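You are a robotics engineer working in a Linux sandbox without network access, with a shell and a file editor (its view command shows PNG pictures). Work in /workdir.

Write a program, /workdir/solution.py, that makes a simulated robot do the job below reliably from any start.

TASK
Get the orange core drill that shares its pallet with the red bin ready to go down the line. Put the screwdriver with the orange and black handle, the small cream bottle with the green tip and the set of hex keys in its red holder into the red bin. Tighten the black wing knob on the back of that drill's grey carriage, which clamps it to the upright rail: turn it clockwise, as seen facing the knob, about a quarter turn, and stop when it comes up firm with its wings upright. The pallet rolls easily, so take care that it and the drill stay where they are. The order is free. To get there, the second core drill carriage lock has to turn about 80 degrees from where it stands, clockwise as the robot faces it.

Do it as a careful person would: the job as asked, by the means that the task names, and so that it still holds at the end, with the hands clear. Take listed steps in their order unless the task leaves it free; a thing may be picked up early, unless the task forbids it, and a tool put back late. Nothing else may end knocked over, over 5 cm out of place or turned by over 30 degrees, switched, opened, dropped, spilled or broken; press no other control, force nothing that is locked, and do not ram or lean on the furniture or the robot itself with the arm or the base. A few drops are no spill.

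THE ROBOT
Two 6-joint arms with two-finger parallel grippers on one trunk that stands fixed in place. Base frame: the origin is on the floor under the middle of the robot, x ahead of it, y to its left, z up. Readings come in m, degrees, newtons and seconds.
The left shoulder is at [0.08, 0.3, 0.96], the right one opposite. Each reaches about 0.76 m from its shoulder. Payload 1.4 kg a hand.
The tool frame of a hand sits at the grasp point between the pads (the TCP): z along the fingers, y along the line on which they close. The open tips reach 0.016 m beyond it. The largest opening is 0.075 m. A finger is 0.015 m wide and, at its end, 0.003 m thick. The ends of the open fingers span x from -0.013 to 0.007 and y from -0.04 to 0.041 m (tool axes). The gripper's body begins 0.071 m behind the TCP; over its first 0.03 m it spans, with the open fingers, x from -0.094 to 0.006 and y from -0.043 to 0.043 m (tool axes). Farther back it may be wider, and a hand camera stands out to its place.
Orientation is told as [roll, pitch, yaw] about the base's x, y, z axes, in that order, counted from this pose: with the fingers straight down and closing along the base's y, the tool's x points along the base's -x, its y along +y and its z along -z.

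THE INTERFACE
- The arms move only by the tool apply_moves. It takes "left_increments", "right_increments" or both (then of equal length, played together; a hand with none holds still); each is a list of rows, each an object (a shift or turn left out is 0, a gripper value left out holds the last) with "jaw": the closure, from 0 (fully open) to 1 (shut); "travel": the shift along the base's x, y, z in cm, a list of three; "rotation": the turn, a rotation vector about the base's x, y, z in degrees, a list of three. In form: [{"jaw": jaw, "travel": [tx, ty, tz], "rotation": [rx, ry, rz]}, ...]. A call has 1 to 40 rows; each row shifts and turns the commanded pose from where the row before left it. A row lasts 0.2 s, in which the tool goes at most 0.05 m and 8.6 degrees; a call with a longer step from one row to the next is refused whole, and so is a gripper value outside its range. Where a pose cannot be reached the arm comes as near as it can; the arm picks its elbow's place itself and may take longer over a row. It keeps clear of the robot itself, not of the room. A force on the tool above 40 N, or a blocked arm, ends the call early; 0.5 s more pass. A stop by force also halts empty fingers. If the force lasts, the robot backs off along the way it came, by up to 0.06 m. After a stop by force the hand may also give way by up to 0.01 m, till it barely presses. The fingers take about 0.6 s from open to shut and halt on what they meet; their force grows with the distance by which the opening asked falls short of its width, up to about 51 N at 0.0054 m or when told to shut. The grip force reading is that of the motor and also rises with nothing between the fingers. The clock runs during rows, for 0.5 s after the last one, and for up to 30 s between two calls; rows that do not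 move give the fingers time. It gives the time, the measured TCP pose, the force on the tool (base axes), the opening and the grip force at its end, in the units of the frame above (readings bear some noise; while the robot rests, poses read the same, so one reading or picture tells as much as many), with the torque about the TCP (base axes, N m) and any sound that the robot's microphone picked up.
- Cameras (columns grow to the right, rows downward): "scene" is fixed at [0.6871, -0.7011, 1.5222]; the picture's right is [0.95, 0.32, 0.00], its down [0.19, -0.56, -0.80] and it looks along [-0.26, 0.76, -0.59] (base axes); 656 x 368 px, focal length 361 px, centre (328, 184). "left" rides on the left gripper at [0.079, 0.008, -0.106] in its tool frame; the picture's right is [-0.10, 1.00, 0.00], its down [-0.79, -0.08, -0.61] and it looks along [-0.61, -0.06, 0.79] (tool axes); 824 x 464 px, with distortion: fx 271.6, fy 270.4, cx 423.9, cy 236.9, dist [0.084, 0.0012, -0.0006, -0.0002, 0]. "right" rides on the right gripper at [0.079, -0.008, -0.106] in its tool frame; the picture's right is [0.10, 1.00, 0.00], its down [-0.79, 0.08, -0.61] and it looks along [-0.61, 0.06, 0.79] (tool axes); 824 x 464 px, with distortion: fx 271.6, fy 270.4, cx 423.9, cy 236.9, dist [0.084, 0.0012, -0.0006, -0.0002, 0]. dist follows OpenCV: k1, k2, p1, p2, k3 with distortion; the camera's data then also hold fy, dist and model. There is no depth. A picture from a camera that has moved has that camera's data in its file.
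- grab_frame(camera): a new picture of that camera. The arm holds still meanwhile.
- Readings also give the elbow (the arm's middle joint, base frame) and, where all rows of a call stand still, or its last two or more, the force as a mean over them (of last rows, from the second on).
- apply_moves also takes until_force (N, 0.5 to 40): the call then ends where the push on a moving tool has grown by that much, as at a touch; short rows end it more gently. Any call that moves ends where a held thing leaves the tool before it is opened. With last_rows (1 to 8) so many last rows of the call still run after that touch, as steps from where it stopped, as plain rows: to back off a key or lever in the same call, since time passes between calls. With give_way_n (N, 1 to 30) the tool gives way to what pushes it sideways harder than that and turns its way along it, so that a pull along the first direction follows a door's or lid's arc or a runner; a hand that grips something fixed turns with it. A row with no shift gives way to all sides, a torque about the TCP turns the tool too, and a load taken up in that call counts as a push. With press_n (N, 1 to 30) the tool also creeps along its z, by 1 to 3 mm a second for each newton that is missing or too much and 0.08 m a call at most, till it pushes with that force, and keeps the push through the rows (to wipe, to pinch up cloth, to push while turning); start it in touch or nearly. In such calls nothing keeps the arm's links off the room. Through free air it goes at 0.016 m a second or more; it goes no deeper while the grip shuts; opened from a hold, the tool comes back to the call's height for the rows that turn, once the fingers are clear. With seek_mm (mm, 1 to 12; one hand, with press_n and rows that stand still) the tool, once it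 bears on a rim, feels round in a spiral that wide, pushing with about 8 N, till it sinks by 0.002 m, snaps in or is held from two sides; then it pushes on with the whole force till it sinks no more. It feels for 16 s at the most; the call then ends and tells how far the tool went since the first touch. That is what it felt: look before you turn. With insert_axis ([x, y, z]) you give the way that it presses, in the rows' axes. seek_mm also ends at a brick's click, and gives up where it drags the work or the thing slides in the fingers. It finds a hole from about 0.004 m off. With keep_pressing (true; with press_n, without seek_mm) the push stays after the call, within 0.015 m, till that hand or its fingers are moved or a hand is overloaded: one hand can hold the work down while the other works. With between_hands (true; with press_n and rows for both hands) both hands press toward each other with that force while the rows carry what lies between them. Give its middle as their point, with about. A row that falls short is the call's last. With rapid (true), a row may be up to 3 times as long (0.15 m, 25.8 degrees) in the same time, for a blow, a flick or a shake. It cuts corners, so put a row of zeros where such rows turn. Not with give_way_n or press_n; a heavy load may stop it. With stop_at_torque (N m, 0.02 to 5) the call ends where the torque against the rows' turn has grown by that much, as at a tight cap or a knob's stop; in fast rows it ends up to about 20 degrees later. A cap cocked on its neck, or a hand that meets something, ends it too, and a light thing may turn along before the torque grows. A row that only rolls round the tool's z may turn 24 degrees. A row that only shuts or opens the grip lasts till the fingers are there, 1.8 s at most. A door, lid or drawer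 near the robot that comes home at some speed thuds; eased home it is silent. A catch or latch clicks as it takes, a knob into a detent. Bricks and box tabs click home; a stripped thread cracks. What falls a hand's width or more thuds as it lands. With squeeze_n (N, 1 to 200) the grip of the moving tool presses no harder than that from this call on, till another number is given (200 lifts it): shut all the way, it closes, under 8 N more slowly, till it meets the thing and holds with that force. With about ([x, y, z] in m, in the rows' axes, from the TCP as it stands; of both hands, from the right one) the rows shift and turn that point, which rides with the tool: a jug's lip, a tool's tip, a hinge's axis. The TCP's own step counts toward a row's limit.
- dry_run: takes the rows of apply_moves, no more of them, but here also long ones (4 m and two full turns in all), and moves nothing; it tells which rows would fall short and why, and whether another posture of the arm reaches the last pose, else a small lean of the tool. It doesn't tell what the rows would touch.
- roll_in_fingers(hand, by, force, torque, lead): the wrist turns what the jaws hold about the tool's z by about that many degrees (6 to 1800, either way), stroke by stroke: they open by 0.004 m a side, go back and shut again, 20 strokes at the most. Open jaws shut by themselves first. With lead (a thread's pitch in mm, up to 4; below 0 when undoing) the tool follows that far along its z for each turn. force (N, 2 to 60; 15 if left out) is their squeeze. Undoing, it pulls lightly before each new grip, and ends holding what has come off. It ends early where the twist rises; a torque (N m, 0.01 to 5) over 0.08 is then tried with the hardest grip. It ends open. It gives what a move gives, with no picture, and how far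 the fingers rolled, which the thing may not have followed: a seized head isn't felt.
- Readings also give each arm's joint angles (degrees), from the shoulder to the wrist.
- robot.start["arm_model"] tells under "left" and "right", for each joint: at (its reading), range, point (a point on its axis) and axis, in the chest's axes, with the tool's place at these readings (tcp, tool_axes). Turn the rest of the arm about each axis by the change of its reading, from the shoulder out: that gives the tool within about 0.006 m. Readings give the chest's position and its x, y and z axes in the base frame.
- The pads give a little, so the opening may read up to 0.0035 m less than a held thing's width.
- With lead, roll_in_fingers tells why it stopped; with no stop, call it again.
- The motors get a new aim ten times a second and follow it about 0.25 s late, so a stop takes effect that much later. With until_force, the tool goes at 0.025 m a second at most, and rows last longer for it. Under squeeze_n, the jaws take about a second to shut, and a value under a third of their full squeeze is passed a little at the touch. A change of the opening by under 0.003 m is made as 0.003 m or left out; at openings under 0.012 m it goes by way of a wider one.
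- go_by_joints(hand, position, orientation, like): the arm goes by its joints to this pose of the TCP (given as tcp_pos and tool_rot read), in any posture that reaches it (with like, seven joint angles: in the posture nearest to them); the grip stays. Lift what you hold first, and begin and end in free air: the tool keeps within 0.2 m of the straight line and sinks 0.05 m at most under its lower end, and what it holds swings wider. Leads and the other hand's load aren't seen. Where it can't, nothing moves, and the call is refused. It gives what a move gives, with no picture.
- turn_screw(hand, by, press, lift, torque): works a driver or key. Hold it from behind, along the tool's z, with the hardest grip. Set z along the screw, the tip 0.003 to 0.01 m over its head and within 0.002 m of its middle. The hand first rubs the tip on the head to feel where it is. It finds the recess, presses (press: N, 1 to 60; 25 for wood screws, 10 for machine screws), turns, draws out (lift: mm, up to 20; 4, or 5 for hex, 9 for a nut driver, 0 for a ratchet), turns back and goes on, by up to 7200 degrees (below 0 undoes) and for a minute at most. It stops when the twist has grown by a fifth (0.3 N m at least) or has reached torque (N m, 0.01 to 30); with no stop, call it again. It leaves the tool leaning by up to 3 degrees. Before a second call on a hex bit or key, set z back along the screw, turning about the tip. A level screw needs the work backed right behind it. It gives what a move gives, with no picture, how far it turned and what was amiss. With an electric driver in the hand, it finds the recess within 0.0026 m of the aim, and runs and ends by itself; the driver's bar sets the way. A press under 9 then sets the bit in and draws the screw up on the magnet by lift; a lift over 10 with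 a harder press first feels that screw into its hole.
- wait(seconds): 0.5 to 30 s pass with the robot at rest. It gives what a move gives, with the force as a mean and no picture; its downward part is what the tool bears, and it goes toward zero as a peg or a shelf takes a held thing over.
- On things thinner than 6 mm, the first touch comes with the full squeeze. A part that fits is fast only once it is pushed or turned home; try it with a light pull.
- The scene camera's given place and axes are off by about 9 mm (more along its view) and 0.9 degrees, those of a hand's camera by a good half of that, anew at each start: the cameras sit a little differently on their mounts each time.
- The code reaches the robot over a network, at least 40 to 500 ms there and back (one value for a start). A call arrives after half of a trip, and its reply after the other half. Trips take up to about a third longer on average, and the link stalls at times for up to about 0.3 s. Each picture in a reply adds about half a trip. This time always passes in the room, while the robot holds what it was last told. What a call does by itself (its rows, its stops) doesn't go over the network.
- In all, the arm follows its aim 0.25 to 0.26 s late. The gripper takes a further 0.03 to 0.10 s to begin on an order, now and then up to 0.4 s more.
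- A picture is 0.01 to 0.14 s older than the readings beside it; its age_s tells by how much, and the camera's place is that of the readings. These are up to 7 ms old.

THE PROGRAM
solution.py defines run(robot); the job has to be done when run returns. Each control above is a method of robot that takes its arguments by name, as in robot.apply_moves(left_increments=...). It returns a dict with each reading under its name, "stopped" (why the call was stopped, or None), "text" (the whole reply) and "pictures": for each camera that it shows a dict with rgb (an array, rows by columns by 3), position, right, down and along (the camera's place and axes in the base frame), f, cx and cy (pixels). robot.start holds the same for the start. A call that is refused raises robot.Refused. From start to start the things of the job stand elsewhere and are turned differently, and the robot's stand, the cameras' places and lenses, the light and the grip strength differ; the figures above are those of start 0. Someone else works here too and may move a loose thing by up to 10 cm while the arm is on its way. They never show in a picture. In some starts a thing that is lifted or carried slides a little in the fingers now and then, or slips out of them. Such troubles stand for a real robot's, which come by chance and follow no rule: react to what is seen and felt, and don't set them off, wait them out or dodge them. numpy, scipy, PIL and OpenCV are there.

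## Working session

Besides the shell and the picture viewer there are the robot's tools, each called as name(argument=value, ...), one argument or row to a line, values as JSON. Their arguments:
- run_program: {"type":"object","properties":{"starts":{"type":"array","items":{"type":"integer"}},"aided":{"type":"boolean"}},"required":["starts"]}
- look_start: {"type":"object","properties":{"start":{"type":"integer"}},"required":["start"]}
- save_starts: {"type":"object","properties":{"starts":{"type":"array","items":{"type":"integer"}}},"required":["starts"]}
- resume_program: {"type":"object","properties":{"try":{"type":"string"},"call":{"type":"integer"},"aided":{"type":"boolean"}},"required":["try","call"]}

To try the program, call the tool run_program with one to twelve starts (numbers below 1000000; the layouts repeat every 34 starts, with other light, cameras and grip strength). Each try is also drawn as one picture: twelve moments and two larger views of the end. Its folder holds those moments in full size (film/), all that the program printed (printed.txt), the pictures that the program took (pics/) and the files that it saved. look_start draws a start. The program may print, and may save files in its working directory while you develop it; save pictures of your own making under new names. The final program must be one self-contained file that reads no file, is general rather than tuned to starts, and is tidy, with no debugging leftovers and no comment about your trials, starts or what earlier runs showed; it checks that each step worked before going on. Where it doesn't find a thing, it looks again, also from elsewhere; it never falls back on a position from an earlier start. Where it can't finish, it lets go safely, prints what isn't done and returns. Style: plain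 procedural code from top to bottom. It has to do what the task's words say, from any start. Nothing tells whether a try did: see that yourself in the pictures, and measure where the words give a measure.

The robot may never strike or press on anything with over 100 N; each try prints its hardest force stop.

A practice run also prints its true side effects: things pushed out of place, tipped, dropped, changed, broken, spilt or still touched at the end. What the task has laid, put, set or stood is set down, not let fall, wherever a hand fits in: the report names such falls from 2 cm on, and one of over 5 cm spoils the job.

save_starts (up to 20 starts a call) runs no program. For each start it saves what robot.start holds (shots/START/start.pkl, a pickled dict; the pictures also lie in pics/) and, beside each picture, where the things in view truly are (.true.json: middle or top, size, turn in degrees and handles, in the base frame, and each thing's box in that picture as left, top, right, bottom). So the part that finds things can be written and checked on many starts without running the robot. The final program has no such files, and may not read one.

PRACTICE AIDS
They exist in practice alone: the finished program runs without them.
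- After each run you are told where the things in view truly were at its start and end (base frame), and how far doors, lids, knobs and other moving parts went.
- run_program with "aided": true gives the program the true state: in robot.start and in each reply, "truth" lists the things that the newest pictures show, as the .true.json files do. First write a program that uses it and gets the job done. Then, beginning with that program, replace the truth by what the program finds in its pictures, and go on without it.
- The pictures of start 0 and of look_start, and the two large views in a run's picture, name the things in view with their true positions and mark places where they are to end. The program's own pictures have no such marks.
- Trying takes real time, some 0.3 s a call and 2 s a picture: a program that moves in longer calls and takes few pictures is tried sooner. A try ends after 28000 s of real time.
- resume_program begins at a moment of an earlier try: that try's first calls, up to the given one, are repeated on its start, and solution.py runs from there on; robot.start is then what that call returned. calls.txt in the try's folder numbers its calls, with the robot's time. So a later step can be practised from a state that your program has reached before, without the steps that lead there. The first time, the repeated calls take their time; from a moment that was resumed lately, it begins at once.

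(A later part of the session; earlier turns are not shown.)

```bash
cd /workdir && cat dev/reg.py dev/t2.py dev/find.py
```

```text
from base import *
MAT_Z=0.72
FINGER=np.array([[x,y,z] for z,x0,y1 in ((0.016,-0.006,0.002),(-0.012,-0.026,0.007),(-0.05,-0.062,0.024),(-0.071,-0.09,0.024)) for x in (x0,0.006) for y in (0,y1)])
def to_pixels(v,P,cam=None):
    t,R=cam or v['cam']; X=(P-t)@R; z=np.maximum(X[...,2],1e-3); x=X[...,0]/z; y=X[...,1]/z; r2=np.minimum(x*x+y*y,9); D=v['dist']
    k=1+D[0]*r2+D[1]*r2*r2
    u=x*k+2*D[2]*x*y+D[3]*(r2+2*x*x); w=y*k+D[2]*(r2+2*y*y)+2*D[3]*x*y
    K=v['K']; return np.stack([u*K[0,0]+K[0,2],w*K[1,1]+K[1,2]],-1)
def make_view(h,r,p):
    R=Rot.from_matrix(np.array([p['right'],p['down'],p['along']]).T).as_matrix()
    v=dict(hand=h,rgb=p['rgb'],read=(np.array(p['position']),R),K=np.array([[p['f'],0,p['cx']],[0,p.get('fy',p['f']),p['cy']],[0,0,1.]]),dist=np.array(p.get('dist',np.zeros(5)),float))
    v['cam']=v['read']
    m=np.zeros(p['rgb'].shape[:2],np.uint8)
    if h!='scene':
        P,T=pose(h,r); v['tool']=(P,T); v['q']=joints(h,r); w=r[h+'_grip_width']/2
        for s in(-1,1):
            cv2.fillConvexPoly(m,cv2.convexHull(to_pixels(v,((FINGER+[0,w,0])*[1,s,1])@T.T+P).astype(np.int32)),1)
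        body=np.array([[x,y,z] for x in(-0.09,0.006) for y in(-0.045,0.045) for z in(-0.06,-0.13)])
        cv2.fillConvexPoly(m,cv2.convexHull(to_pixels(v,body@T.T+P).astype(np.int32)),1)
        m=cv2.dilate(m,np.ones((25,25),np.uint8))
    v['free']=m==0
    f=cv2.GaussianBlur(p['rgb'].astype(np.float32),(0,0),1.0)
    g=np.log(f.mean(2)+10); sat=(f.max(2)-f.min(2))/(f.max(2)+20)
    edge=np.hypot(cv2.Sobel(g,-1,1,0),cv2.Sobel(g,-1,0,1))/8
    bad=(sat>0.3)|(edge>0.09)|(f.mean(2)>170)
    v['grey']=g; v['plain']=((cv2.dilate(bad.astype(np.uint8),np.ones((7,7),np.uint8))==0)&v['free']).astype(np.float32)
    return v
CELL=0.002
GX,GY=np.meshgrid(np.arange(0.30,1.0,CELL),np.arange(-0.44,0.36,CELL),indexing='ij'); GRID=np.stack([GX,GY,GX*0+MAT_Z],-1)
def blur(a,s): return cv2.GaussianBlur(a,(0,0),s)
def mat_texture(v):
    uv=to_pixels(v,GRID).astype(np.float32)
    m=(cv2.remap(v['plain'],uv,None,cv2.INTER_LINEAR)>0.99).astype(np.float32)
    g=cv2.remap(v['grey'],uv,None,cv2.INTER_LINEAR)
    d=GRID-v['cam'][0]; m*=(-d[...,2]>0.3*np.linalg.norm(d,axis=-1))
    band=(blur(g*m,1)/(blur(m,1)+1e-6)-blur(g*m,4)/(blur(m,4)+1e-6))*m
    band/=np.sqrt(blur(band*band,6)/(blur(m,6)+1e-6)+0.004**2)
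    return np.clip(band,-2.5,2.5),m
def match(ta,tb,reach,half=12):
    (a,ma),(b,mb)=ta,tb; cover=cv2.blur(ma*mb,(2*half+1,)*2); out=[]; e=half+reach
    b=np.pad(b,reach)
    for i in range(half,a.shape[0]-half,14):
        for j in range(half,a.shape[1]-half,14):
            if cover[i,j]<0.6: continue
            c=cv2.matchTemplate(b[i-half:i+half+2*reach+1,j-half:j+half+2*reach+1],a[i-half:i+half+1,j-half:j+half+1],cv2.TM_CCORR)/(cover[i,j]*(2*half+1)**2)
            y,x=np.unravel_index(c.argmax(),c.shape)
            if c[y,x]<0.45 or min(y,x)==0 or max(y,x)==2*reach: continue
            dy=(c[y+1,x]-c[y-1,x])/(4*c[y,x]-2*c[y+1,x]-2*c[y-1,x]); dx=(c[y,x+1]-c[y,x-1])/(4*c[y,x]-2*c[y,x+1]-2*c[y,x-1])
            out.append([i,j,i+y+dy-reach,j+x+dx-reach])
    if len(out)<10: return None
    out=np.array(out); _,ok=cv2.findHomography(out[:,:2].copy(),out[:,2:].copy(),cv2.RANSAC,1.0)
    if ok is None or ok.sum()<10: return None
    out=out[ok[:,0]>0].reshape(-1,2,2)*CELL+GRID[0,0,:2]
    return np.concatenate([out,np.full(out.shape[:2]+(1,),MAT_Z)],-1)
def cross_matrix(v): return np.cross(np.eye(3),v[...,None,:])
def corrected(read,c): return read[0]+c[:3],Rot.from_rotvec(c[3:]).as_matrix()@read[1]
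def on_mat(cam,rays):
    d=rays@cam[1].T; s=(MAT_Z-cam[0][2])/d[:,2]; X=cam[0]+d*s[:,None]
    A=np.eye(3)[:2]-(d[:,:2]/d[:,2:])[:,:,None]*[0,0,1.]
    return X[:,:2],np.concatenate([A,-A@cross_matrix(X-cam[0])],-1)
def normal_eq(views,links,C):
    n=len(views); H=np.zeros((6*n,6*n)); g=np.zeros(6*n); rs=[]
    cams=[corrected(v['read'],c) for v,c in zip(views,C)]
    for (a,b),(ra,rb) in links.items():
        (Xa,Ja),(Xb,Jb)=on_mat(cams[a],ra),on_mat(cams[b],rb); r=Xa-Xb; J=np.concatenate([Ja,-Jb],-1)
        J[:,:,[2,8]]-=r[:,:,None]/(cams[a][0][2]+cams[b][0][2]-2*MAT_Z)
        e=np.linalg.norm(r,axis=1); rs.append(e); s=max(0.001,np.median(e)); w=1/(1+(e/s)**2)/s**2
        idx=np.r_[6*a:6*a+6,6*b:6*b+6]; H[np.ix_(idx,idx)]+=np.einsum('n,nki,nkj->ij',w,J,J); g[idx]+=np.einsum('n,nki,nk->i',w,J,r)
    return H,g,np.concatenate(rs)
def link_all(views,reach):
    T=[mat_texture(v) for v in views]; links={}
    for a in range(len(views)):
        for b in range(a):
            m=match(T[a],T[b],reach)
            if m is not None: links[a,b]=[(m[:,k]-views[i]['cam'][0])@views[i]['cam'][1] for k,i in enumerate((a,b))]
    return links
import sys; sys.path.insert(0,'dev')
from reg import *
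from errfit import basis
np.set_printoptions(precision=1,suppress=True,linewidth=170)
d=np.radians
SG=np.r_[d([.5,.6,.5,2.3,2,2.3]),[.004]*3,[d(.45)]*3,[.006]*3,[d(.7)]*3,d([.02,.02,.3,.3,.3]),d([.2]*3)]
def cam_of(v,th,eps):
    h=v['hand']; tau=v['tau']; th=th*SG
    q=v['qq']+th[:6]+np.r_[0,th[18:23]*tau[1:]]+np.r_[0,0,0,th[23:26]*np.tanh(tau[3:]/0.1)]+eps*d(EPS)
    P,T=fk(h,q); B=Rot.from_rotvec(th[15:18]).as_matrix(); c=np.array([.5,0,.72]); P=B@(P-c)+c+th[12:15]; T=B@T
    return P+T@(v['mount'][0]+th[6:9]),T@Rot.from_rotvec(th[9:12]).as_matrix()@v['mount'][1]
def delta(a,b): return np.r_[a[0]-b[0],Rot.from_matrix(a[1]@b[1].T).as_rotvec()]
EPS=np.array([.15]*6)
for s in (2,10,12):
    views,links,C=pickle.load(open(f'out/ba{s}.pkl','rb')); views=views[:-1]; n=len(views); links={k:l for k,l in links.items() if max(k)<n}
    M={h:next((v['tool'][1].T@(v['read'][0]-v['tool'][0]),v['tool'][1].T@v['read'][1]) for v in views if v['hand']==h) for h in SIDE}
    for v in views:
        v['tau']=basis(v)[2]; v['mount']=m=M[v['hand']]; T=v['read'][1]@m[1].T; v['qq']=ik(v['hand'],v['read'][0]-T@m[0],T)[0]
    k=len(SG); x=np.zeros(2*k+6*n)
    for it in range(10):
        G=np.zeros((6*n,len(x))); c=np.zeros((n,6))
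        for i,v in enumerate(views):
            idx=np.r_[np.arange(k)+k*(v['hand']=='right'),2*k+6*i+np.arange(6)]; y=x[idx]; c0=cam_of(v,y[:k],y[k:]); c[i]=delta(c0,v['read']); v['cam']=c0
            if it%3==0: v['J']=np.array([delta(cam_of(v,(y+e)[:k],(y+e)[k:]),c0)/0.01 for e in np.eye(len(y))*0.01]).T
            G[6*i:6*i+6,idx]=v['J']
        H,g,rs=normal_eq(views,links,c); x-=np.linalg.solve(G.T@H@G*.2+np.eye(len(x)),G.T@g*.2+x)
    print(s,np.percentile(rs*1000,[50,90,99]))
    for o in(0,k):
        t=x[o:o+k]*SG; print('  off',np.degrees(t[:6]),'mt',t[6:9]*1000,'mr',np.degrees(t[9:12]),'shift',t[12:15]*1000,np.degrees(t[15:18]),'sag*10',np.degrees(t[18:23])*10,'bl*10',np.degrees(t[23:])*10)
    E=x[2*k:].reshape(n,6)*EPS; print('  eps rms*100',E.std(0)*100,'max',np.abs(E).max(0)*100)
    if s==12:
        for i,v in enumerate(views):
            if np.abs(E[i]).max()>.22: print('   ',i,E[i]*100,v['tau'],np.degrees(v['qcmd']-v['q0']).round(),sum(len(l[0]) for a,l in links.items() if i in a))
from reg import *
DARK,RED,ORANGE,YELLOW,GREEN,TEAL,BLUE,PALE,GREY=range(9)
P_RED,P_ORANGE,P_GRIP,P_STEEL,P_CREAM,P_GREEN,P_KEYS,P_METAL=range(8)
AGREE=np.array([
 # dark red orange yellow green teal blue pale grey
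 [-1.0, 1.0, 0.0, 0.0,-0.2,-0.7,-0.2,-0.1,-0.8],
 [-0.8,-0.4, 1.0, 0.6,-0.2,-0.7,-0.3, 0.0,-0.7],
 [ 0.0,-0.3,-0.4,-0.3,-0.1,-0.3,-0.3,-0.1, 0.0],
 [-0.2,-0.2,-0.2,-0.2,-0.2,-0.2, 0.0, 1.0, 0.6],
 [-1.0,-0.7, 0.0, 0.2,-0.3,-0.7,-0.3, 1.0,-0.1],
 [-0.8,-0.8,-0.8,-0.5, 1.0, 0.3,-0.8,-0.5,-0.8],
 [-0.6,-0.6, 0.5, 1.0, 0.8, 0.3, 1.0, 0.6, 0.0],
 [-0.7,-0.1,-0.1, 0.0,-0.1,-0.7, 0.0, 1.0, 0.7]])
def colours(rgb):
    h,s,v=cv2.split(cv2.cvtColor(cv2.GaussianBlur(rgb.astype(np.float32)/255,(0,0),0.6),cv2.COLOR_RGB2HSV))
    lab=np.where(v>0.52,PALE,np.where(v>0.38,GREY,DARK)).astype(np.uint8)
    for k,lo,hi,smin,vmin in ((RED,-20,11,0.33,0.14),(ORANGE,11,42,0.32,0.3),(YELLOW,42,72,0.32,0.45),(GREEN,95,149,0.42,0.16),(TEAL,149,185,0.42,0.2),(BLUE,195,240,0.3,0.5)):
        lab[((h-lo)%360<hi-lo)&(s>smin)&(v>vmin)]=k
    return lab
def paint_maps(v):
    lab=colours(v['rgb']); v['lab']=lab
    m=np.stack([blur((a[lab]*v['free']).astype(np.float32),1.0) for a in AGREE])
    v['maps']=np.pad((m*127).astype(np.int8),((0,0),(1,1),(1,1)))
rng=np.random.default_rng(0)
def turned(profile,step):
    out=[]
    for (x0,r0,paint),(x1,r1,_) in zip(profile,profile[1:]):
        l=np.hypot(x1-x0,r1-r0); n=int(np.pi*(r0+r1)*l/step**2)+1; u=(np.arange(n)+0.5)/n; a=np.arange(n)*2.39996
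        if r0!=r1: u=(np.sqrt(r0*r0+u*(r1*r1-r0*r0))-r0)/(r1-r0)
        r=r0+u*(r1-r0); c,s=np.cos(a),np.sin(a)
        out.append(np.c_[(x0+u*(x1-x0))/1000,r*c/1000,r*s/1000,np.full(n,(r0-r1)/l),c*(x1-x0)/l,s*(x1-x0)/l,np.full(n,paint)])
    return np.vstack(out)
def block(centre,size,paint,step,faces=((0,-1),(0,1),(1,-1),(1,1),(2,-1),(2,1))):
    out=[]
    for k,s in faces:
        n=int(np.prod(size)/size[k]/step**2)+1; i=np.arange(n)
        p=np.roll(np.c_[np.full(n,s/2),(i+0.5)/n-0.5,(i*0.618034)%1-0.5],k,axis=1)
        out.append(np.c_[(p*size+centre)/1000,np.tile(np.eye(3)[k]*s,(n,1)),np.full(n,paint)])
    return np.vstack(out)
SKIN={
 'driver':turned([(-102,0,P_ORANGE),(-101,9,P_ORANGE),(-93,15.5,P_ORANGE),(-83,16.5,P_GRIP),(-55,16,P_GRIP),(-25,13,P_ORANGE),(-2,13.5,P_ORANGE),(2,9,P_ORANGE),(3,2.7,P_STEEL),(89,2.7,P_GRIP),(102,1,P_GRIP)],2.5),
 'bottle':turned([(-62.5,0,P_CREAM),(-62.5,19,P_CREAM),(14,19,P_CREAM),(26,8,P_GREEN),(62.5,3,P_GREEN),(62.5,0,P_GREEN)],3),
 'keys':np.vstack([block([0,0,0],[105,36,28],P_RED,3,((1,-1),(1,1))),block([-10,0,0],[74,28,22],P_KEYS,3,((2,1),))]+[block([0,y,0],[105,4,28],P_RED,3,((0,-1),(0,1),(2,-1),(2,1))) for y in(-16,16)]),
 'bin':block([0,0,0],[200,140,70],P_RED,6)}
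def place(v,skin,p,R):
    t,C=v['cam']; M=C.T@R; o=(p-t)@C
    X=skin[:,:3]@np.swapaxes(M,1,2)+o[:,None]
    e=np.einsum('nij,ni->nj',M,o); face=-(e@skin[:,3:6].T+(skin[:,:3]*skin[:,3:6]).sum(1))
    d2=(X*X).sum(-1); w=np.maximum(face,0)/d2**1.5*(o*o).sum(-1)[:,None]
    uv=to_pixels(v,X,(np.zeros(3),np.eye(3))); H,W=v['free'].shape
    return np.clip(uv[...,1]+1.5,0,H+1).astype(int),np.clip(uv[...,0]+1.5,0,W+1).astype(int),w
def score(views,skin,p,R):
    s=0
    for v in views:
        i,j,w=place(v,skin,p,R); s=s+(v['maps'][skin[:,6].astype(int),i,j]*w).sum(1)
    return s/127/(len(skin)/4)
def refine(views,skin,p,R,spread,rounds=9,n=60):
    mean=np.zeros(6); cov=np.diag(np.square(spread))
    for k in range(rounds):
        d=rng.multivariate_normal(mean,cov,n); s=score(views,skin,p+d[:,:3],Rot.from_rotvec(d[:,3:]).as_matrix()@R)
        best=d[np.argsort(-s)[:n//5]]; cov=0.25*cov+0.75*(best-mean).T@(best-mean)/len(best); mean=best.mean(0)
    p,R=p+mean[:3],Rot.from_rotvec(mean[3:]).as_matrix()@R
    return p,R,score(views,skin,p[None],R[None])[0]
def true_pose(name,t):
    R=Rz(np.radians(t['yaw']+(90 if name=='bin' else 0)))
    return np.array(t['centre']),(Ry(-np.pi/2) if name=='bottle' else R)
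```

View /workdir/start0/pics/000_scene.png

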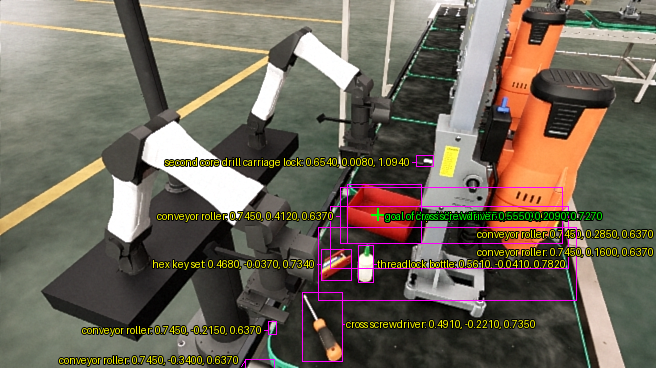

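```bash
cd /workdir && cat dev/base.py dev/e2.py dev/e3.py dev/plantest.py dev/truth.py dev/mont.py; ls runs runs/*| head -80; cat shots/0/pics/*scene*.true.json | head -120
```

```text
import numpy as np, cv2, pickle, time
from scipy.spatial.transform import Rotation as Rot
DOWN = np.diag([-1.0, 1.0, -1.0])
SIDE = {'left': 1.0, 'right': -1.0}
def tool_R(rpy): return Rot.from_euler('xyz', rpy, degrees=True).as_matrix() @ DOWN
def Rz(a): return Rot.from_rotvec(np.multiply.outer(a,[0,0,1.])).as_matrix()
def Ry(a): return Rot.from_rotvec(np.multiply.outer(a,[0,1.,0])).as_matrix()
def Rx(a): return Rot.from_rotvec(np.multiply.outer(a,[1.,0,0])).as_matrix()
LO=np.radians([-148,-88,2,-88,-88,-118]); HI=np.radians([148,118,175,88,88,118])
WT=np.array([0.044,0,0.1663]); L1=0.264; FA=np.array([-0.06,0,0.245]); L3=0.074
def fk(h,q):
    q=np.asarray(q); R0=Rz(q[...,0])
    sh=np.array([0.06,0.3*SIDE[h],0.96])+R0@np.array([0.02,0,0])
    el=sh+R0@Ry(q[...,1])@np.array([0,0,L1])
    w1=el+R0@Ry(q[...,1]+q[...,2])@FA
    R3=R0@Ry(q[...,1]+q[...,2]+q[...,3])
    w=w1+R3@np.array([0,0,L3])
    R=R3@Rx(q[...,4])@Rz(q[...,5])
    return w+R@WT,R
def ik(h,p,R):
    w=p-R@WT-np.array([0.06,0.3*SIDE[h],0.96])
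    a0=np.arctan2(w[...,1],w[...,0])
    M=np.swapaxes(Rz(a0),-1,-2)@R
    a4=np.arcsin(np.clip(-M[...,1,2],-1,1)); pit=np.arctan2(M[...,0,2],M[...,2,2])%(2*np.pi); a5=np.arctan2(M[...,1,0],M[...,1,1])
    r=np.hypot(w[...,0],w[...,1])-0.02-L3*np.sin(pit); z=w[...,2]-L3*np.cos(pit)
    L2=np.linalg.norm(FA); d=np.hypot(r,z)
    c=(d*d-L1*L1-L2*L2)/(2*L1*L2); b=np.arccos(np.clip(c,-1,1))
    a1=np.arctan2(r,z)-np.arctan2(L2*np.sin(b),L1+L2*np.cos(b)); a2=b-np.arctan2(FA[0],FA[2])
    q=np.stack([a0,a1,a2,pit-a1-a2,a4,a5],-1)
    return q,(np.abs(c)<1)&np.all((q>LO)&(q<HI),-1)
def joints(h,r):
    j=np.radians(r[h+'_joint angles']); s=-SIDE[h]
    return np.array([s*j[0],j[1],j[3],j[4],s*(j[5]-np.pi/2),s*j[6]])
def pose(h,r): return np.array(r[h+'_tcp_pos']),tool_R(r[h+'_tool_rot'])
def rows_between(p0,R0,p1,R1,step=0.03,deg=6):
    rv=Rot.from_matrix(R1@R0.T).as_rotvec(degrees=True)
    n=int(max(1,np.ceil(np.linalg.norm(p1-p0)/step),np.ceil(np.linalg.norm(rv)/deg)))
    return [{'travel':((p1-p0)*100/n).tolist(),'rotation':(rv/n).tolist()} for _ in range(n)]
def hand_R(yaw,tilt,roll=0):
    return Rz(np.radians(yaw))@Ry(np.radians(180-tilt))@Rz(np.radians(roll))
def run(robot):
    log=[robot.start]
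    cmd={h:pose(h,robot.start) for h in SIDE}
    rng=np.random.default_rng(5)
    def goq(h,q1,pic=True,jaw=None):
        q0,_=ik(h,*cmd[h]); n=2
        while True:
            P,R=fk(h,np.linspace(q0,q1,n+1))
            rv=Rot.from_matrix(R[1:]@np.swapaxes(R[:-1],1,2)).as_rotvec(degrees=True); d=np.diff(P,axis=0)
            if np.linalg.norm(d,axis=1).max()<0.04 and np.linalg.norm(rv,axis=1).max()<8: break
            n+=1
        rows=[{'travel':(a*100).tolist(),'rotation':b.tolist()} for a,b in zip(d,rv)]+[{}]
        if jaw is not None: rows[0]['jaw']=jaw
        r=robot.apply_moves(**{h+'_increments':rows}); cmd[h]=(P[-1],R[-1]); r=dict(r); r['hand']=h; r['qcmd']=q1; r['q0']=q0
        if r['stopped']: print(r['stopped'])
        if pic: r['pictures']=robot.grab_frame(camera=h)['pictures']
        log.append(r)
    for h in SIDE:
        home,_=ik(h,*cmd[h]); s=SIDE[h]; k=0
        while k<18:
            p=np.array([rng.uniform(0.36,0.54),s*rng.uniform(-0.05,0.33),rng.uniform(0.89,1.0)])
            az=np.degrees(np.arctan2(p[1]-0.3*s,p[0]-0.06))
            R=hand_R(az+rng.uniform(-60,60),rng.uniform(-5,30),rng.uniform(-70,70))
            q,ok=ik(h,p,R)
            cam=p+R@[0.079,0,-0.106]; ax=R@[-0.4,0,0.9]; hit=cam+ax*(0.72-cam[2])/ax[2]
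            if not ok or np.any(q<LO+0.08) or np.any(q>HI-0.08) or not(0.45<hit[0]<0.7 and -0.25<hit[1]<0.2) or cam[0]>0.54 or (p-R@WT)[0]>0.52: continue
            goq(h,q,jaw=1.0 if k<6 else 0.0); k+=1
        goq(h,home)
    pickle.dump([dict(x) for x in log],open('log.pkl','wb'))
def run(robot):
    log=[]
    cmd={h:pose(h,robot.start) for h in SIDE}
    def send(h,Q,rest=0,**kw):
        P,R=fk(h,np.array(Q)); P=np.vstack([cmd[h][0],P]); R=np.concatenate([cmd[h][1][None],R])
        rv=Rot.from_matrix(R[1:]@np.swapaxes(R[:-1],1,2)).as_rotvec(degrees=True); d=np.diff(P,axis=0)
        rows=[{'travel':(a*100).tolist(),'rotation':b.tolist()} for a,b in zip(d,rv)]+[{}]*rest
        r=dict(robot.apply_moves(**{h+'_increments':rows},**kw)); cmd[h]=(P[-1],R[-1]); r['qcmd']=Q[-1]; r['q']=ik(h,*pose(h,r))[0]; r.pop('truth',None); log.append(r); return r
    h='left'; q0=ik(h,*cmd[h])[0]; q1=ik(h,np.array([0.55,0.25,0.88]),hand_R(-10,20,30))[0]
    send(h,np.linspace(q0,q1,12)[1:]); sg=np.radians([1,1,-1,1,1,1.])
    for a in list(np.arange(0.4,3,0.4))+list(np.arange(2.4,-1.7,-0.4))+list(np.arange(-1.2,1.3,0.4)):
        send(h,[q1+a*sg])
    send(h,[q1+a*sg],rest=5)
    for k in (1,-1,1,-1):
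        send(h,np.linspace(log[-1]['qcmd'],q1+5*k*sg,7)[1:])
    pickle.dump(log,open('log.pkl','wb'))
import sys,time; sys.path.insert(0,'dev')
for f in ('10_geometry','20_things','40_planning'): exec(compile(open(f'src/{f}.py').read(),f,'exec'))
from truth import truth
def true_poses(s):
    T=truth(s); P={}
    for n,k in (('bin','bin'),('bottle','bottle'),('hex keys','keys'),('screwdriver','driver')):
        t=T[k]; R=about(Z,(t['yaw']+90*(n=='bin'))*DEG); P[n]=frame(t['centre'],R@STANDING if n=='bottle' else R)
    k=T['knob']['centre']; P['drill']=frame([k[0],k[1],MAT_Z],about(Z,0.02)); return P
def describe(job,p):
    tool=job.pose[p.name]@inv(p.grip); t2=p.spot@inv(seated(p.grip)); tilt=np.degrees(np.arctan2(-tool[2,0],-tool[2,2]))
    drop=p.spot[2,3]+extent(p.name,p.spot[:3,:3])[0][2]-MAT_Z
    return f"{p.name[:3]}{p.hand[0].upper()}>{'BIN' if p.into_bin else 'mat'} c{p.cost:.0f} t{tilt:.0f}"+(f' drop{drop*1000:.0f}' if drop>0.007 else '')
if __name__=='__main__':
  for s in eval(sys.argv[1]):
    job=SimpleNamespace(pose=true_poses(s),lost=set(),held=None,flaws={h:NO_FLAWS for h in HANDS},joints={h:PARKED*[HANDS[h],1,1,1,1,1] for h in HANDS},relays={n:0 for n in TO_PUT_AWAY})
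    o=[]; t=time.time()
    for k in range(10):
        todo=[n for n in TO_PUT_AWAY if not in_bin(job,n)]
        if not todo: break
        p=plan_next(job,todo)
        if p is None: o.append('STUCK'); break
        o.append(describe(job,p)); job.pose[p.name]=p.spot; job.relays[p.name]+=not p.into_bin
    print(s,f'{time.time()-t:.0f}s',' | '.join(o),flush=True)
import json
def truth(s):
    T={}
    for c in ['scene','left','right']:
        for t in json.load(open(f'/workdir/shots/{s%34}/pics/000_{c}.true.json'))['things']:
            T[{'hex key set':'keys','threadlock bottle':'bottle','cross screwdriver':'driver','parts bin':'bin','second core drill carriage lock':'knob'}.get(t['name'],t['name'])]=t
    return T
import cv2,numpy as np,sys
def mont(ims,cols,sc=1):
    h,w=ims[0].shape[:2]
    ims=[cv2.resize(i,(int(w*sc),int(h*sc)),interpolation=cv2.INTER_AREA if sc<1 else cv2.INTER_CUBIC) for i in ims]
    while len(ims)%cols: ims.append(np.zeros_like(ims[0]))
    return np.vstack([np.hstack(ims[i:i+cols]) for i in range(0,len(ims),cols)])
if __name__=='__main__':
    out,cols,sc=sys.argv[1],int(sys.argv[2]),float(sys.argv[3])
    ims=[]
    for f in sys.argv[4:]:
        im=cv2.imread(f); 
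        if ims: im=cv2.resize(im,ims[0].shape[1::-1])
        cv2.putText(im,f.replace('/pics/','/').replace('runs/','')[-40:],(5,20),0,0.6,(0,255,255),2)
        ims.append(im)
    cv2.imwrite(out,mont(ims,cols,sc))
runs:
002_start1
004_start0
005_start0
006_start10
006_start12
006_start2
007_start15
007_start17

runs/002_start1:
pics

runs/004_start0:
calls.txt
film
film.png
pics
printed.txt
solution.py

runs/005_start0:
calls.txt
film
film.png
log.pkl
pics
printed.txt
solution.py

runs/006_start10:
calls.txt
film
film.png
log.pkl
pics
printed.txt
solution.py

runs/006_start12:
calls.txt
film
film.png
log.pkl
pics
printed.txt
solution.py

runs/006_start2:
calls.txt
film
film.png
log.pkl
pics
printed.txt
solution.py

runs/007_start15:
calls.txt
film
film.png
log.pkl
pics
printed.txt
solution.py

runs/007_start17:
calls.txt
film
film.png
log.pkl
pics
printed.txt
solution.py
{"time_s": 0.0, "things": [{"name": "hex key set", "centre": [0.468, -0.037, 0.734], "size": [0.105, 0.036, 0.028], "yaw": 58.0, "tilt": 0, "foot_top_z": [0.72, 0.748], "box": [321, 249, 351, 280]}, {"name": "parts bin", "centre": [0.555, 0.209, 0.755], "size": [0.14, 0.2, 0.07], "yaw": -98.0, "tilt": 0, "foot_top_z": [0.72, 0.79], "box": [347, 184, 421, 243]}, {"name": "threadlock bottle", "centre": [0.561, -0.041, 0.782], "size": [0.038, 0.038, 0.125], "yaw": -147.0, "tilt": 0, "foot_top_z": [0.72, 0.845], "box": [358, 245, 373, 282]}, {"name": "cross screwdriver", "centre": [0.491, -0.221, 0.735], "size": [0.204, 0.034, 0.031], "yaw": 136.0, "tilt": 0, "foot_top_z": [0.72, 0.751], "handles": [[0.531, -0.261, 0.735]], "box": [302, 292, 342, 361]}, {"name": "second core drill carriage lock", "centre": [0.654, 0.008, 1.094], "handles": [[0.65, 0.008, 1.094]], "moves": "turns", "axis": [1.0, 0.02, 0.0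], "pivot": [0.66, 0.008, 1.094], "now": 90.0, "shut_open": [0.0, 180.0], "box": [416, 155, 433, 166]}, {"name": "conveyor roller", "centre": [0.745, 0.285, 0.637], "moves": "turns", "axis": [-1.0, 0.0, 0.0], "pivot": [0.745, 0.285, 0.637], "now": -0.0, "shut_open": [0.0, 360.0], "box": [330, 206, 568, 268]}, {"name": "conveyor roller", "centre": [0.745, -0.34, 0.637], "moves": "turns", "axis": [-1.0, 0.0, 0.0], "pivot": [0.745, -0.34, 0.637], "now": 0.0, "shut_open": [0.0, 360.0], "box": [245, 359, 274, 368]}, {"name": "conveyor roller", "centre": [0.745, -0.215, 0.637], "moves": "turns", "axis": [-1.0, 0.0, 0.0], "pivot": [0.745, -0.215, 0.637], "now": -0.0, "shut_open": [0.0, 360.0], "box": [268, 321, 276, 334]}, {"name": "conveyor roller", "centre": [0.745, 0.412, 0.637], "moves": "turns", "axis": [-1.0, 0.0, 0.0], "pivot": [0.745, 0.412, 0.637], "now": -0.0, "shut_open": [0.0, 360.0], "box": [340, 187, 562, 243]}, {"name": "conveyor roller", "centre": [0.745, 0.16, 0.637], "moves": "turns", "axis": [-1.0, 0.0, 0.0], "pivot": [0.745, 0.16, 0.637], "now": -0.0, "shut_open": [0.0, 360.0], "box": [318, 227, 576, 300]}]}
```

```bash
cd /workdir && ls runs/006_start10/pics | head -8; ls runs/005_start0/pics | grep png; python dev/mont.py out/m.png 2 1 runs/006_start10/pics/00[46]_left.png runs/006_start10/pics/0[45][0-9]_right.png 2>&1 | tail -1; ls runs/006_start10/pics | grep png | tr '\n' ' '
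```

```text
000_left.json
000_left.png
000_right.json
000_right.png
000_scene.json
000_scene.png
002_left.json
002_left.png
000_left.png
000_right.png
000_scene.png
002_left.png
007_left.png
009_left.png
012_left.png
014_left.png
015_scene.png
017_left.png
018_scene.png
020_left.png
024_right.png
025_left.png
028_right.png
030_right.png
031_left.png
AttributeError: 'NoneType' object has no attribute 'shape'
000_left.png 000_right.png 000_scene.png 002_left.png 005_left.png 007_left.png 009_left.png 012_left.png 014_left.png 017_left.png 019_left.png 021_left.png 023_left.png 026_left.png 028_left.png 031_left.png 033_left.png 035_left.png 038_left.png 040_left.png 042_left.png 045_left.png 047_right.png 050_right.png 052_right.png 055_right.png 057_right.png 059_right.png 062_right.png 064_right.png 066_right.png 069_right.png 071_right.png 074_right.png 076_right.png 079_right.png 081_right.png 084_right.png 086_right.png 088_right.png 091_right.png 
```

```bash
cd /workdir && python dev/mont.py out/m.png 2 0.9 runs/006_start10/pics/{000_left,000_right,019_left,026_left,050_right,064_right}.png && python dev/mont.py out/m2.png 2 0.9 runs/005_start0/pics/{009_left,012_left,014_left,020_left,024_right,030_right}.png
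```

```text
(no output)
```

View /workdir/out/m.png

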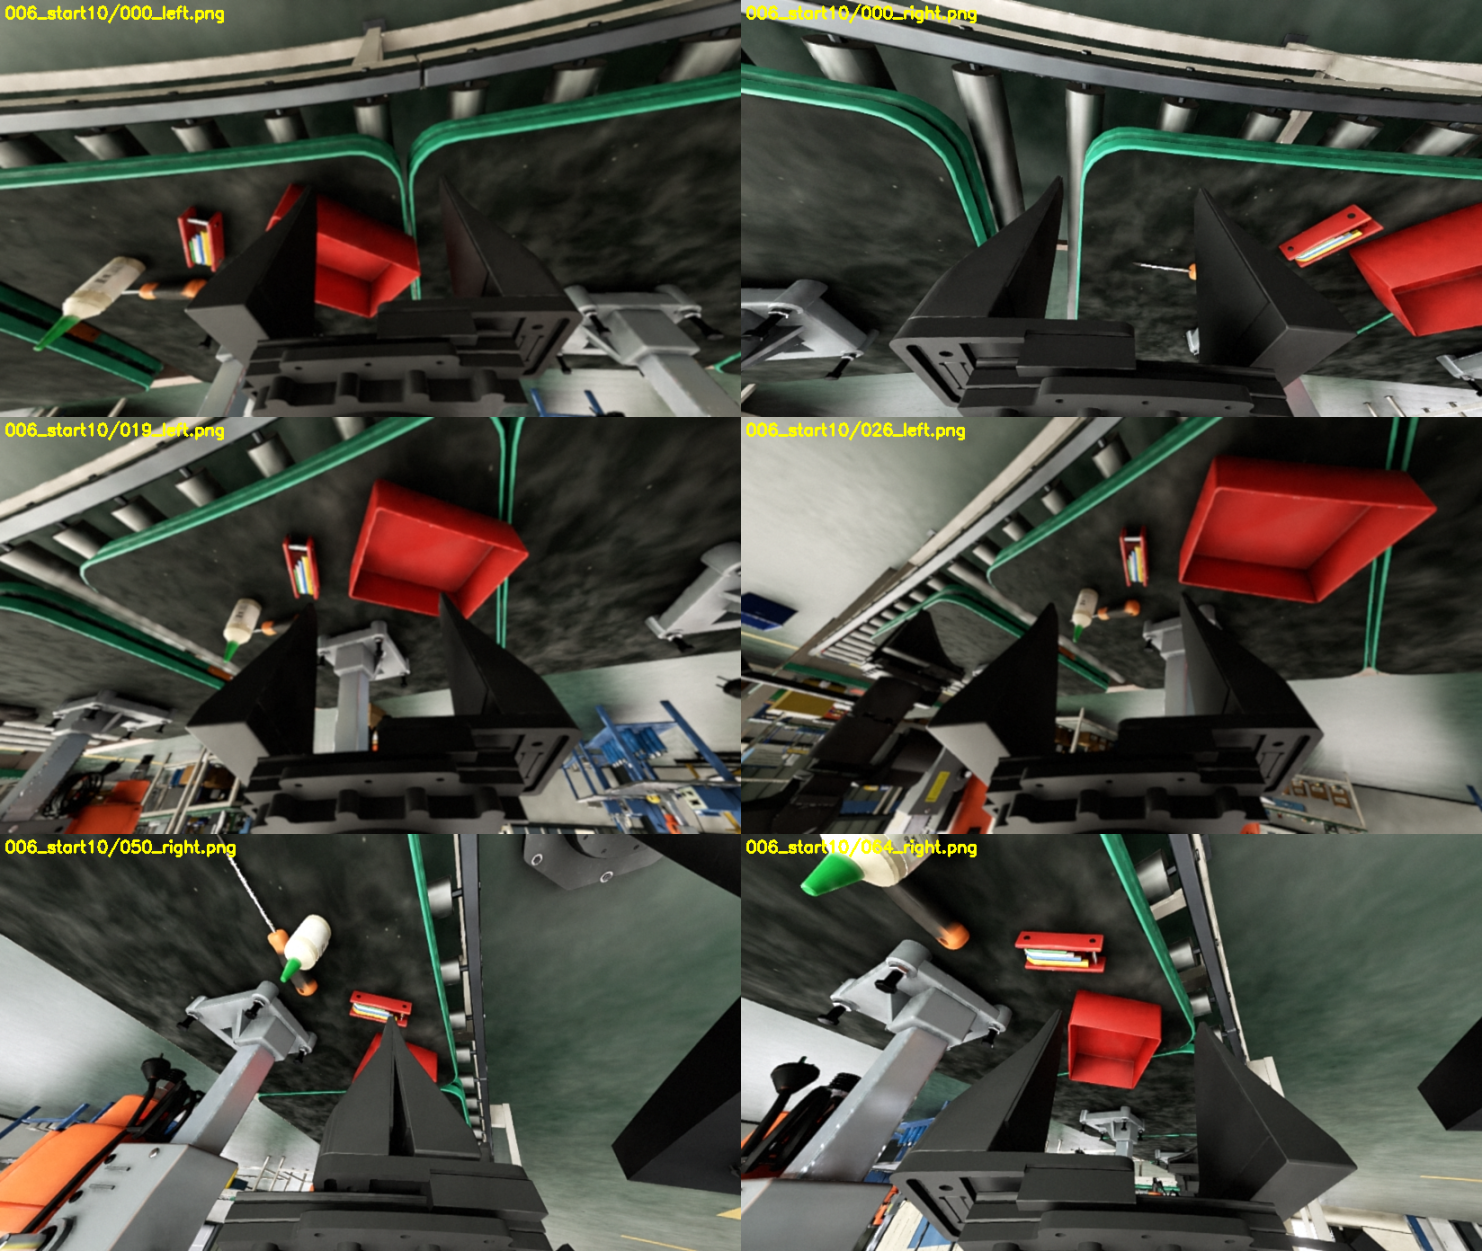

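View /workdir/out/m2.png

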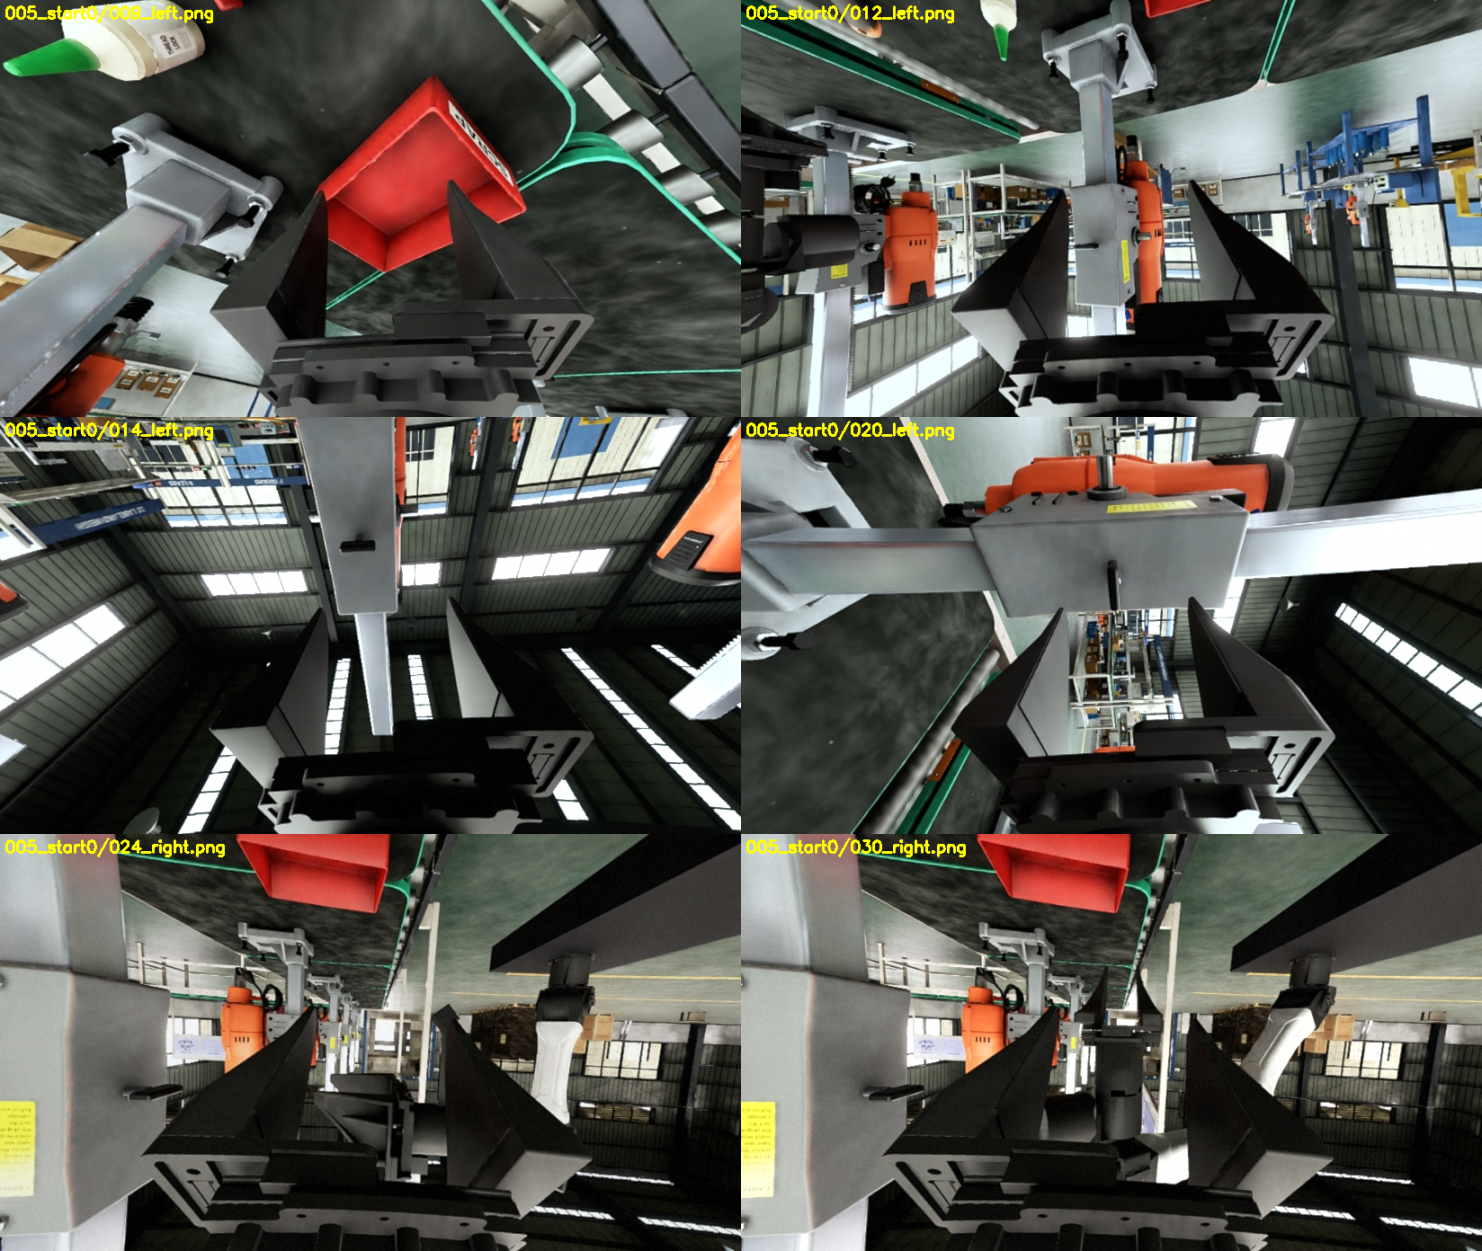

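```bash
cd /workdir && python - <<'E'
import pickle,numpy as np
D=[]
for s in range(40):
    st=pickle.load(open(f'shots/{s}/start.pkl','rb'))
    for h in('left','right'):
        p=st['pictures'][h]; D.append([p['f'],p['fy'],p['cx'],p['cy'],*p['dist'],*p['rgb'].shape[:2]])
D=np.array(D); np.set_printoptions(suppress=True,precision=4,linewidth=150); print(D.min(0));print(D.max(0)); print(p.keys()); print([k for k in st])
import json
names={}
for s in range(34):
    for c in('scene','left','right'):
        for t in json.load(open(f'shots/{s}/pics/000_{c}.true.json'))['things']: names[t['name']]=names.get(t['name'],0)+1
print(names)
E
```

```text
[271.6    270.4    423.9    236.9      0.084    0.0012  -0.0006  -0.0002   0.     464.     824.    ]
[271.6    270.4    423.9    236.9      0.084    0.0012  -0.0006  -0.0002   0.     464.     824.    ]
dict_keys(['position', 'right', 'down', 'along', 'f', 'cx', 'cy', 'fy', 'dist', 'model', 'age_s', 'rgb'])
['stopped', 'text', 'time_s', 'left_tcp_pos', 'left_tool_rot', 'left_ft_force', 'left_torque', 'left_grip_width', 'left_finger_force', 'left_joint angles', 'left_elbow', 'right_tcp_pos', 'right_tool_rot', 'right_ft_force', 'right_torque', 'right_grip_width', 'right_finger_force', 'right_joint angles', 'right_elbow', 'chest position', 'chest axes', 'pictures', 'arm_model']
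{'hex key set': 102, 'parts bin': 102, 'threadlock bottle': 102, 'cross screwdriver': 102, 'second core drill carriage lock': 102, 'conveyor roller': 324, 'core drill': 42, 'second pallet turntable': 21, 'line pallet': 18}
```

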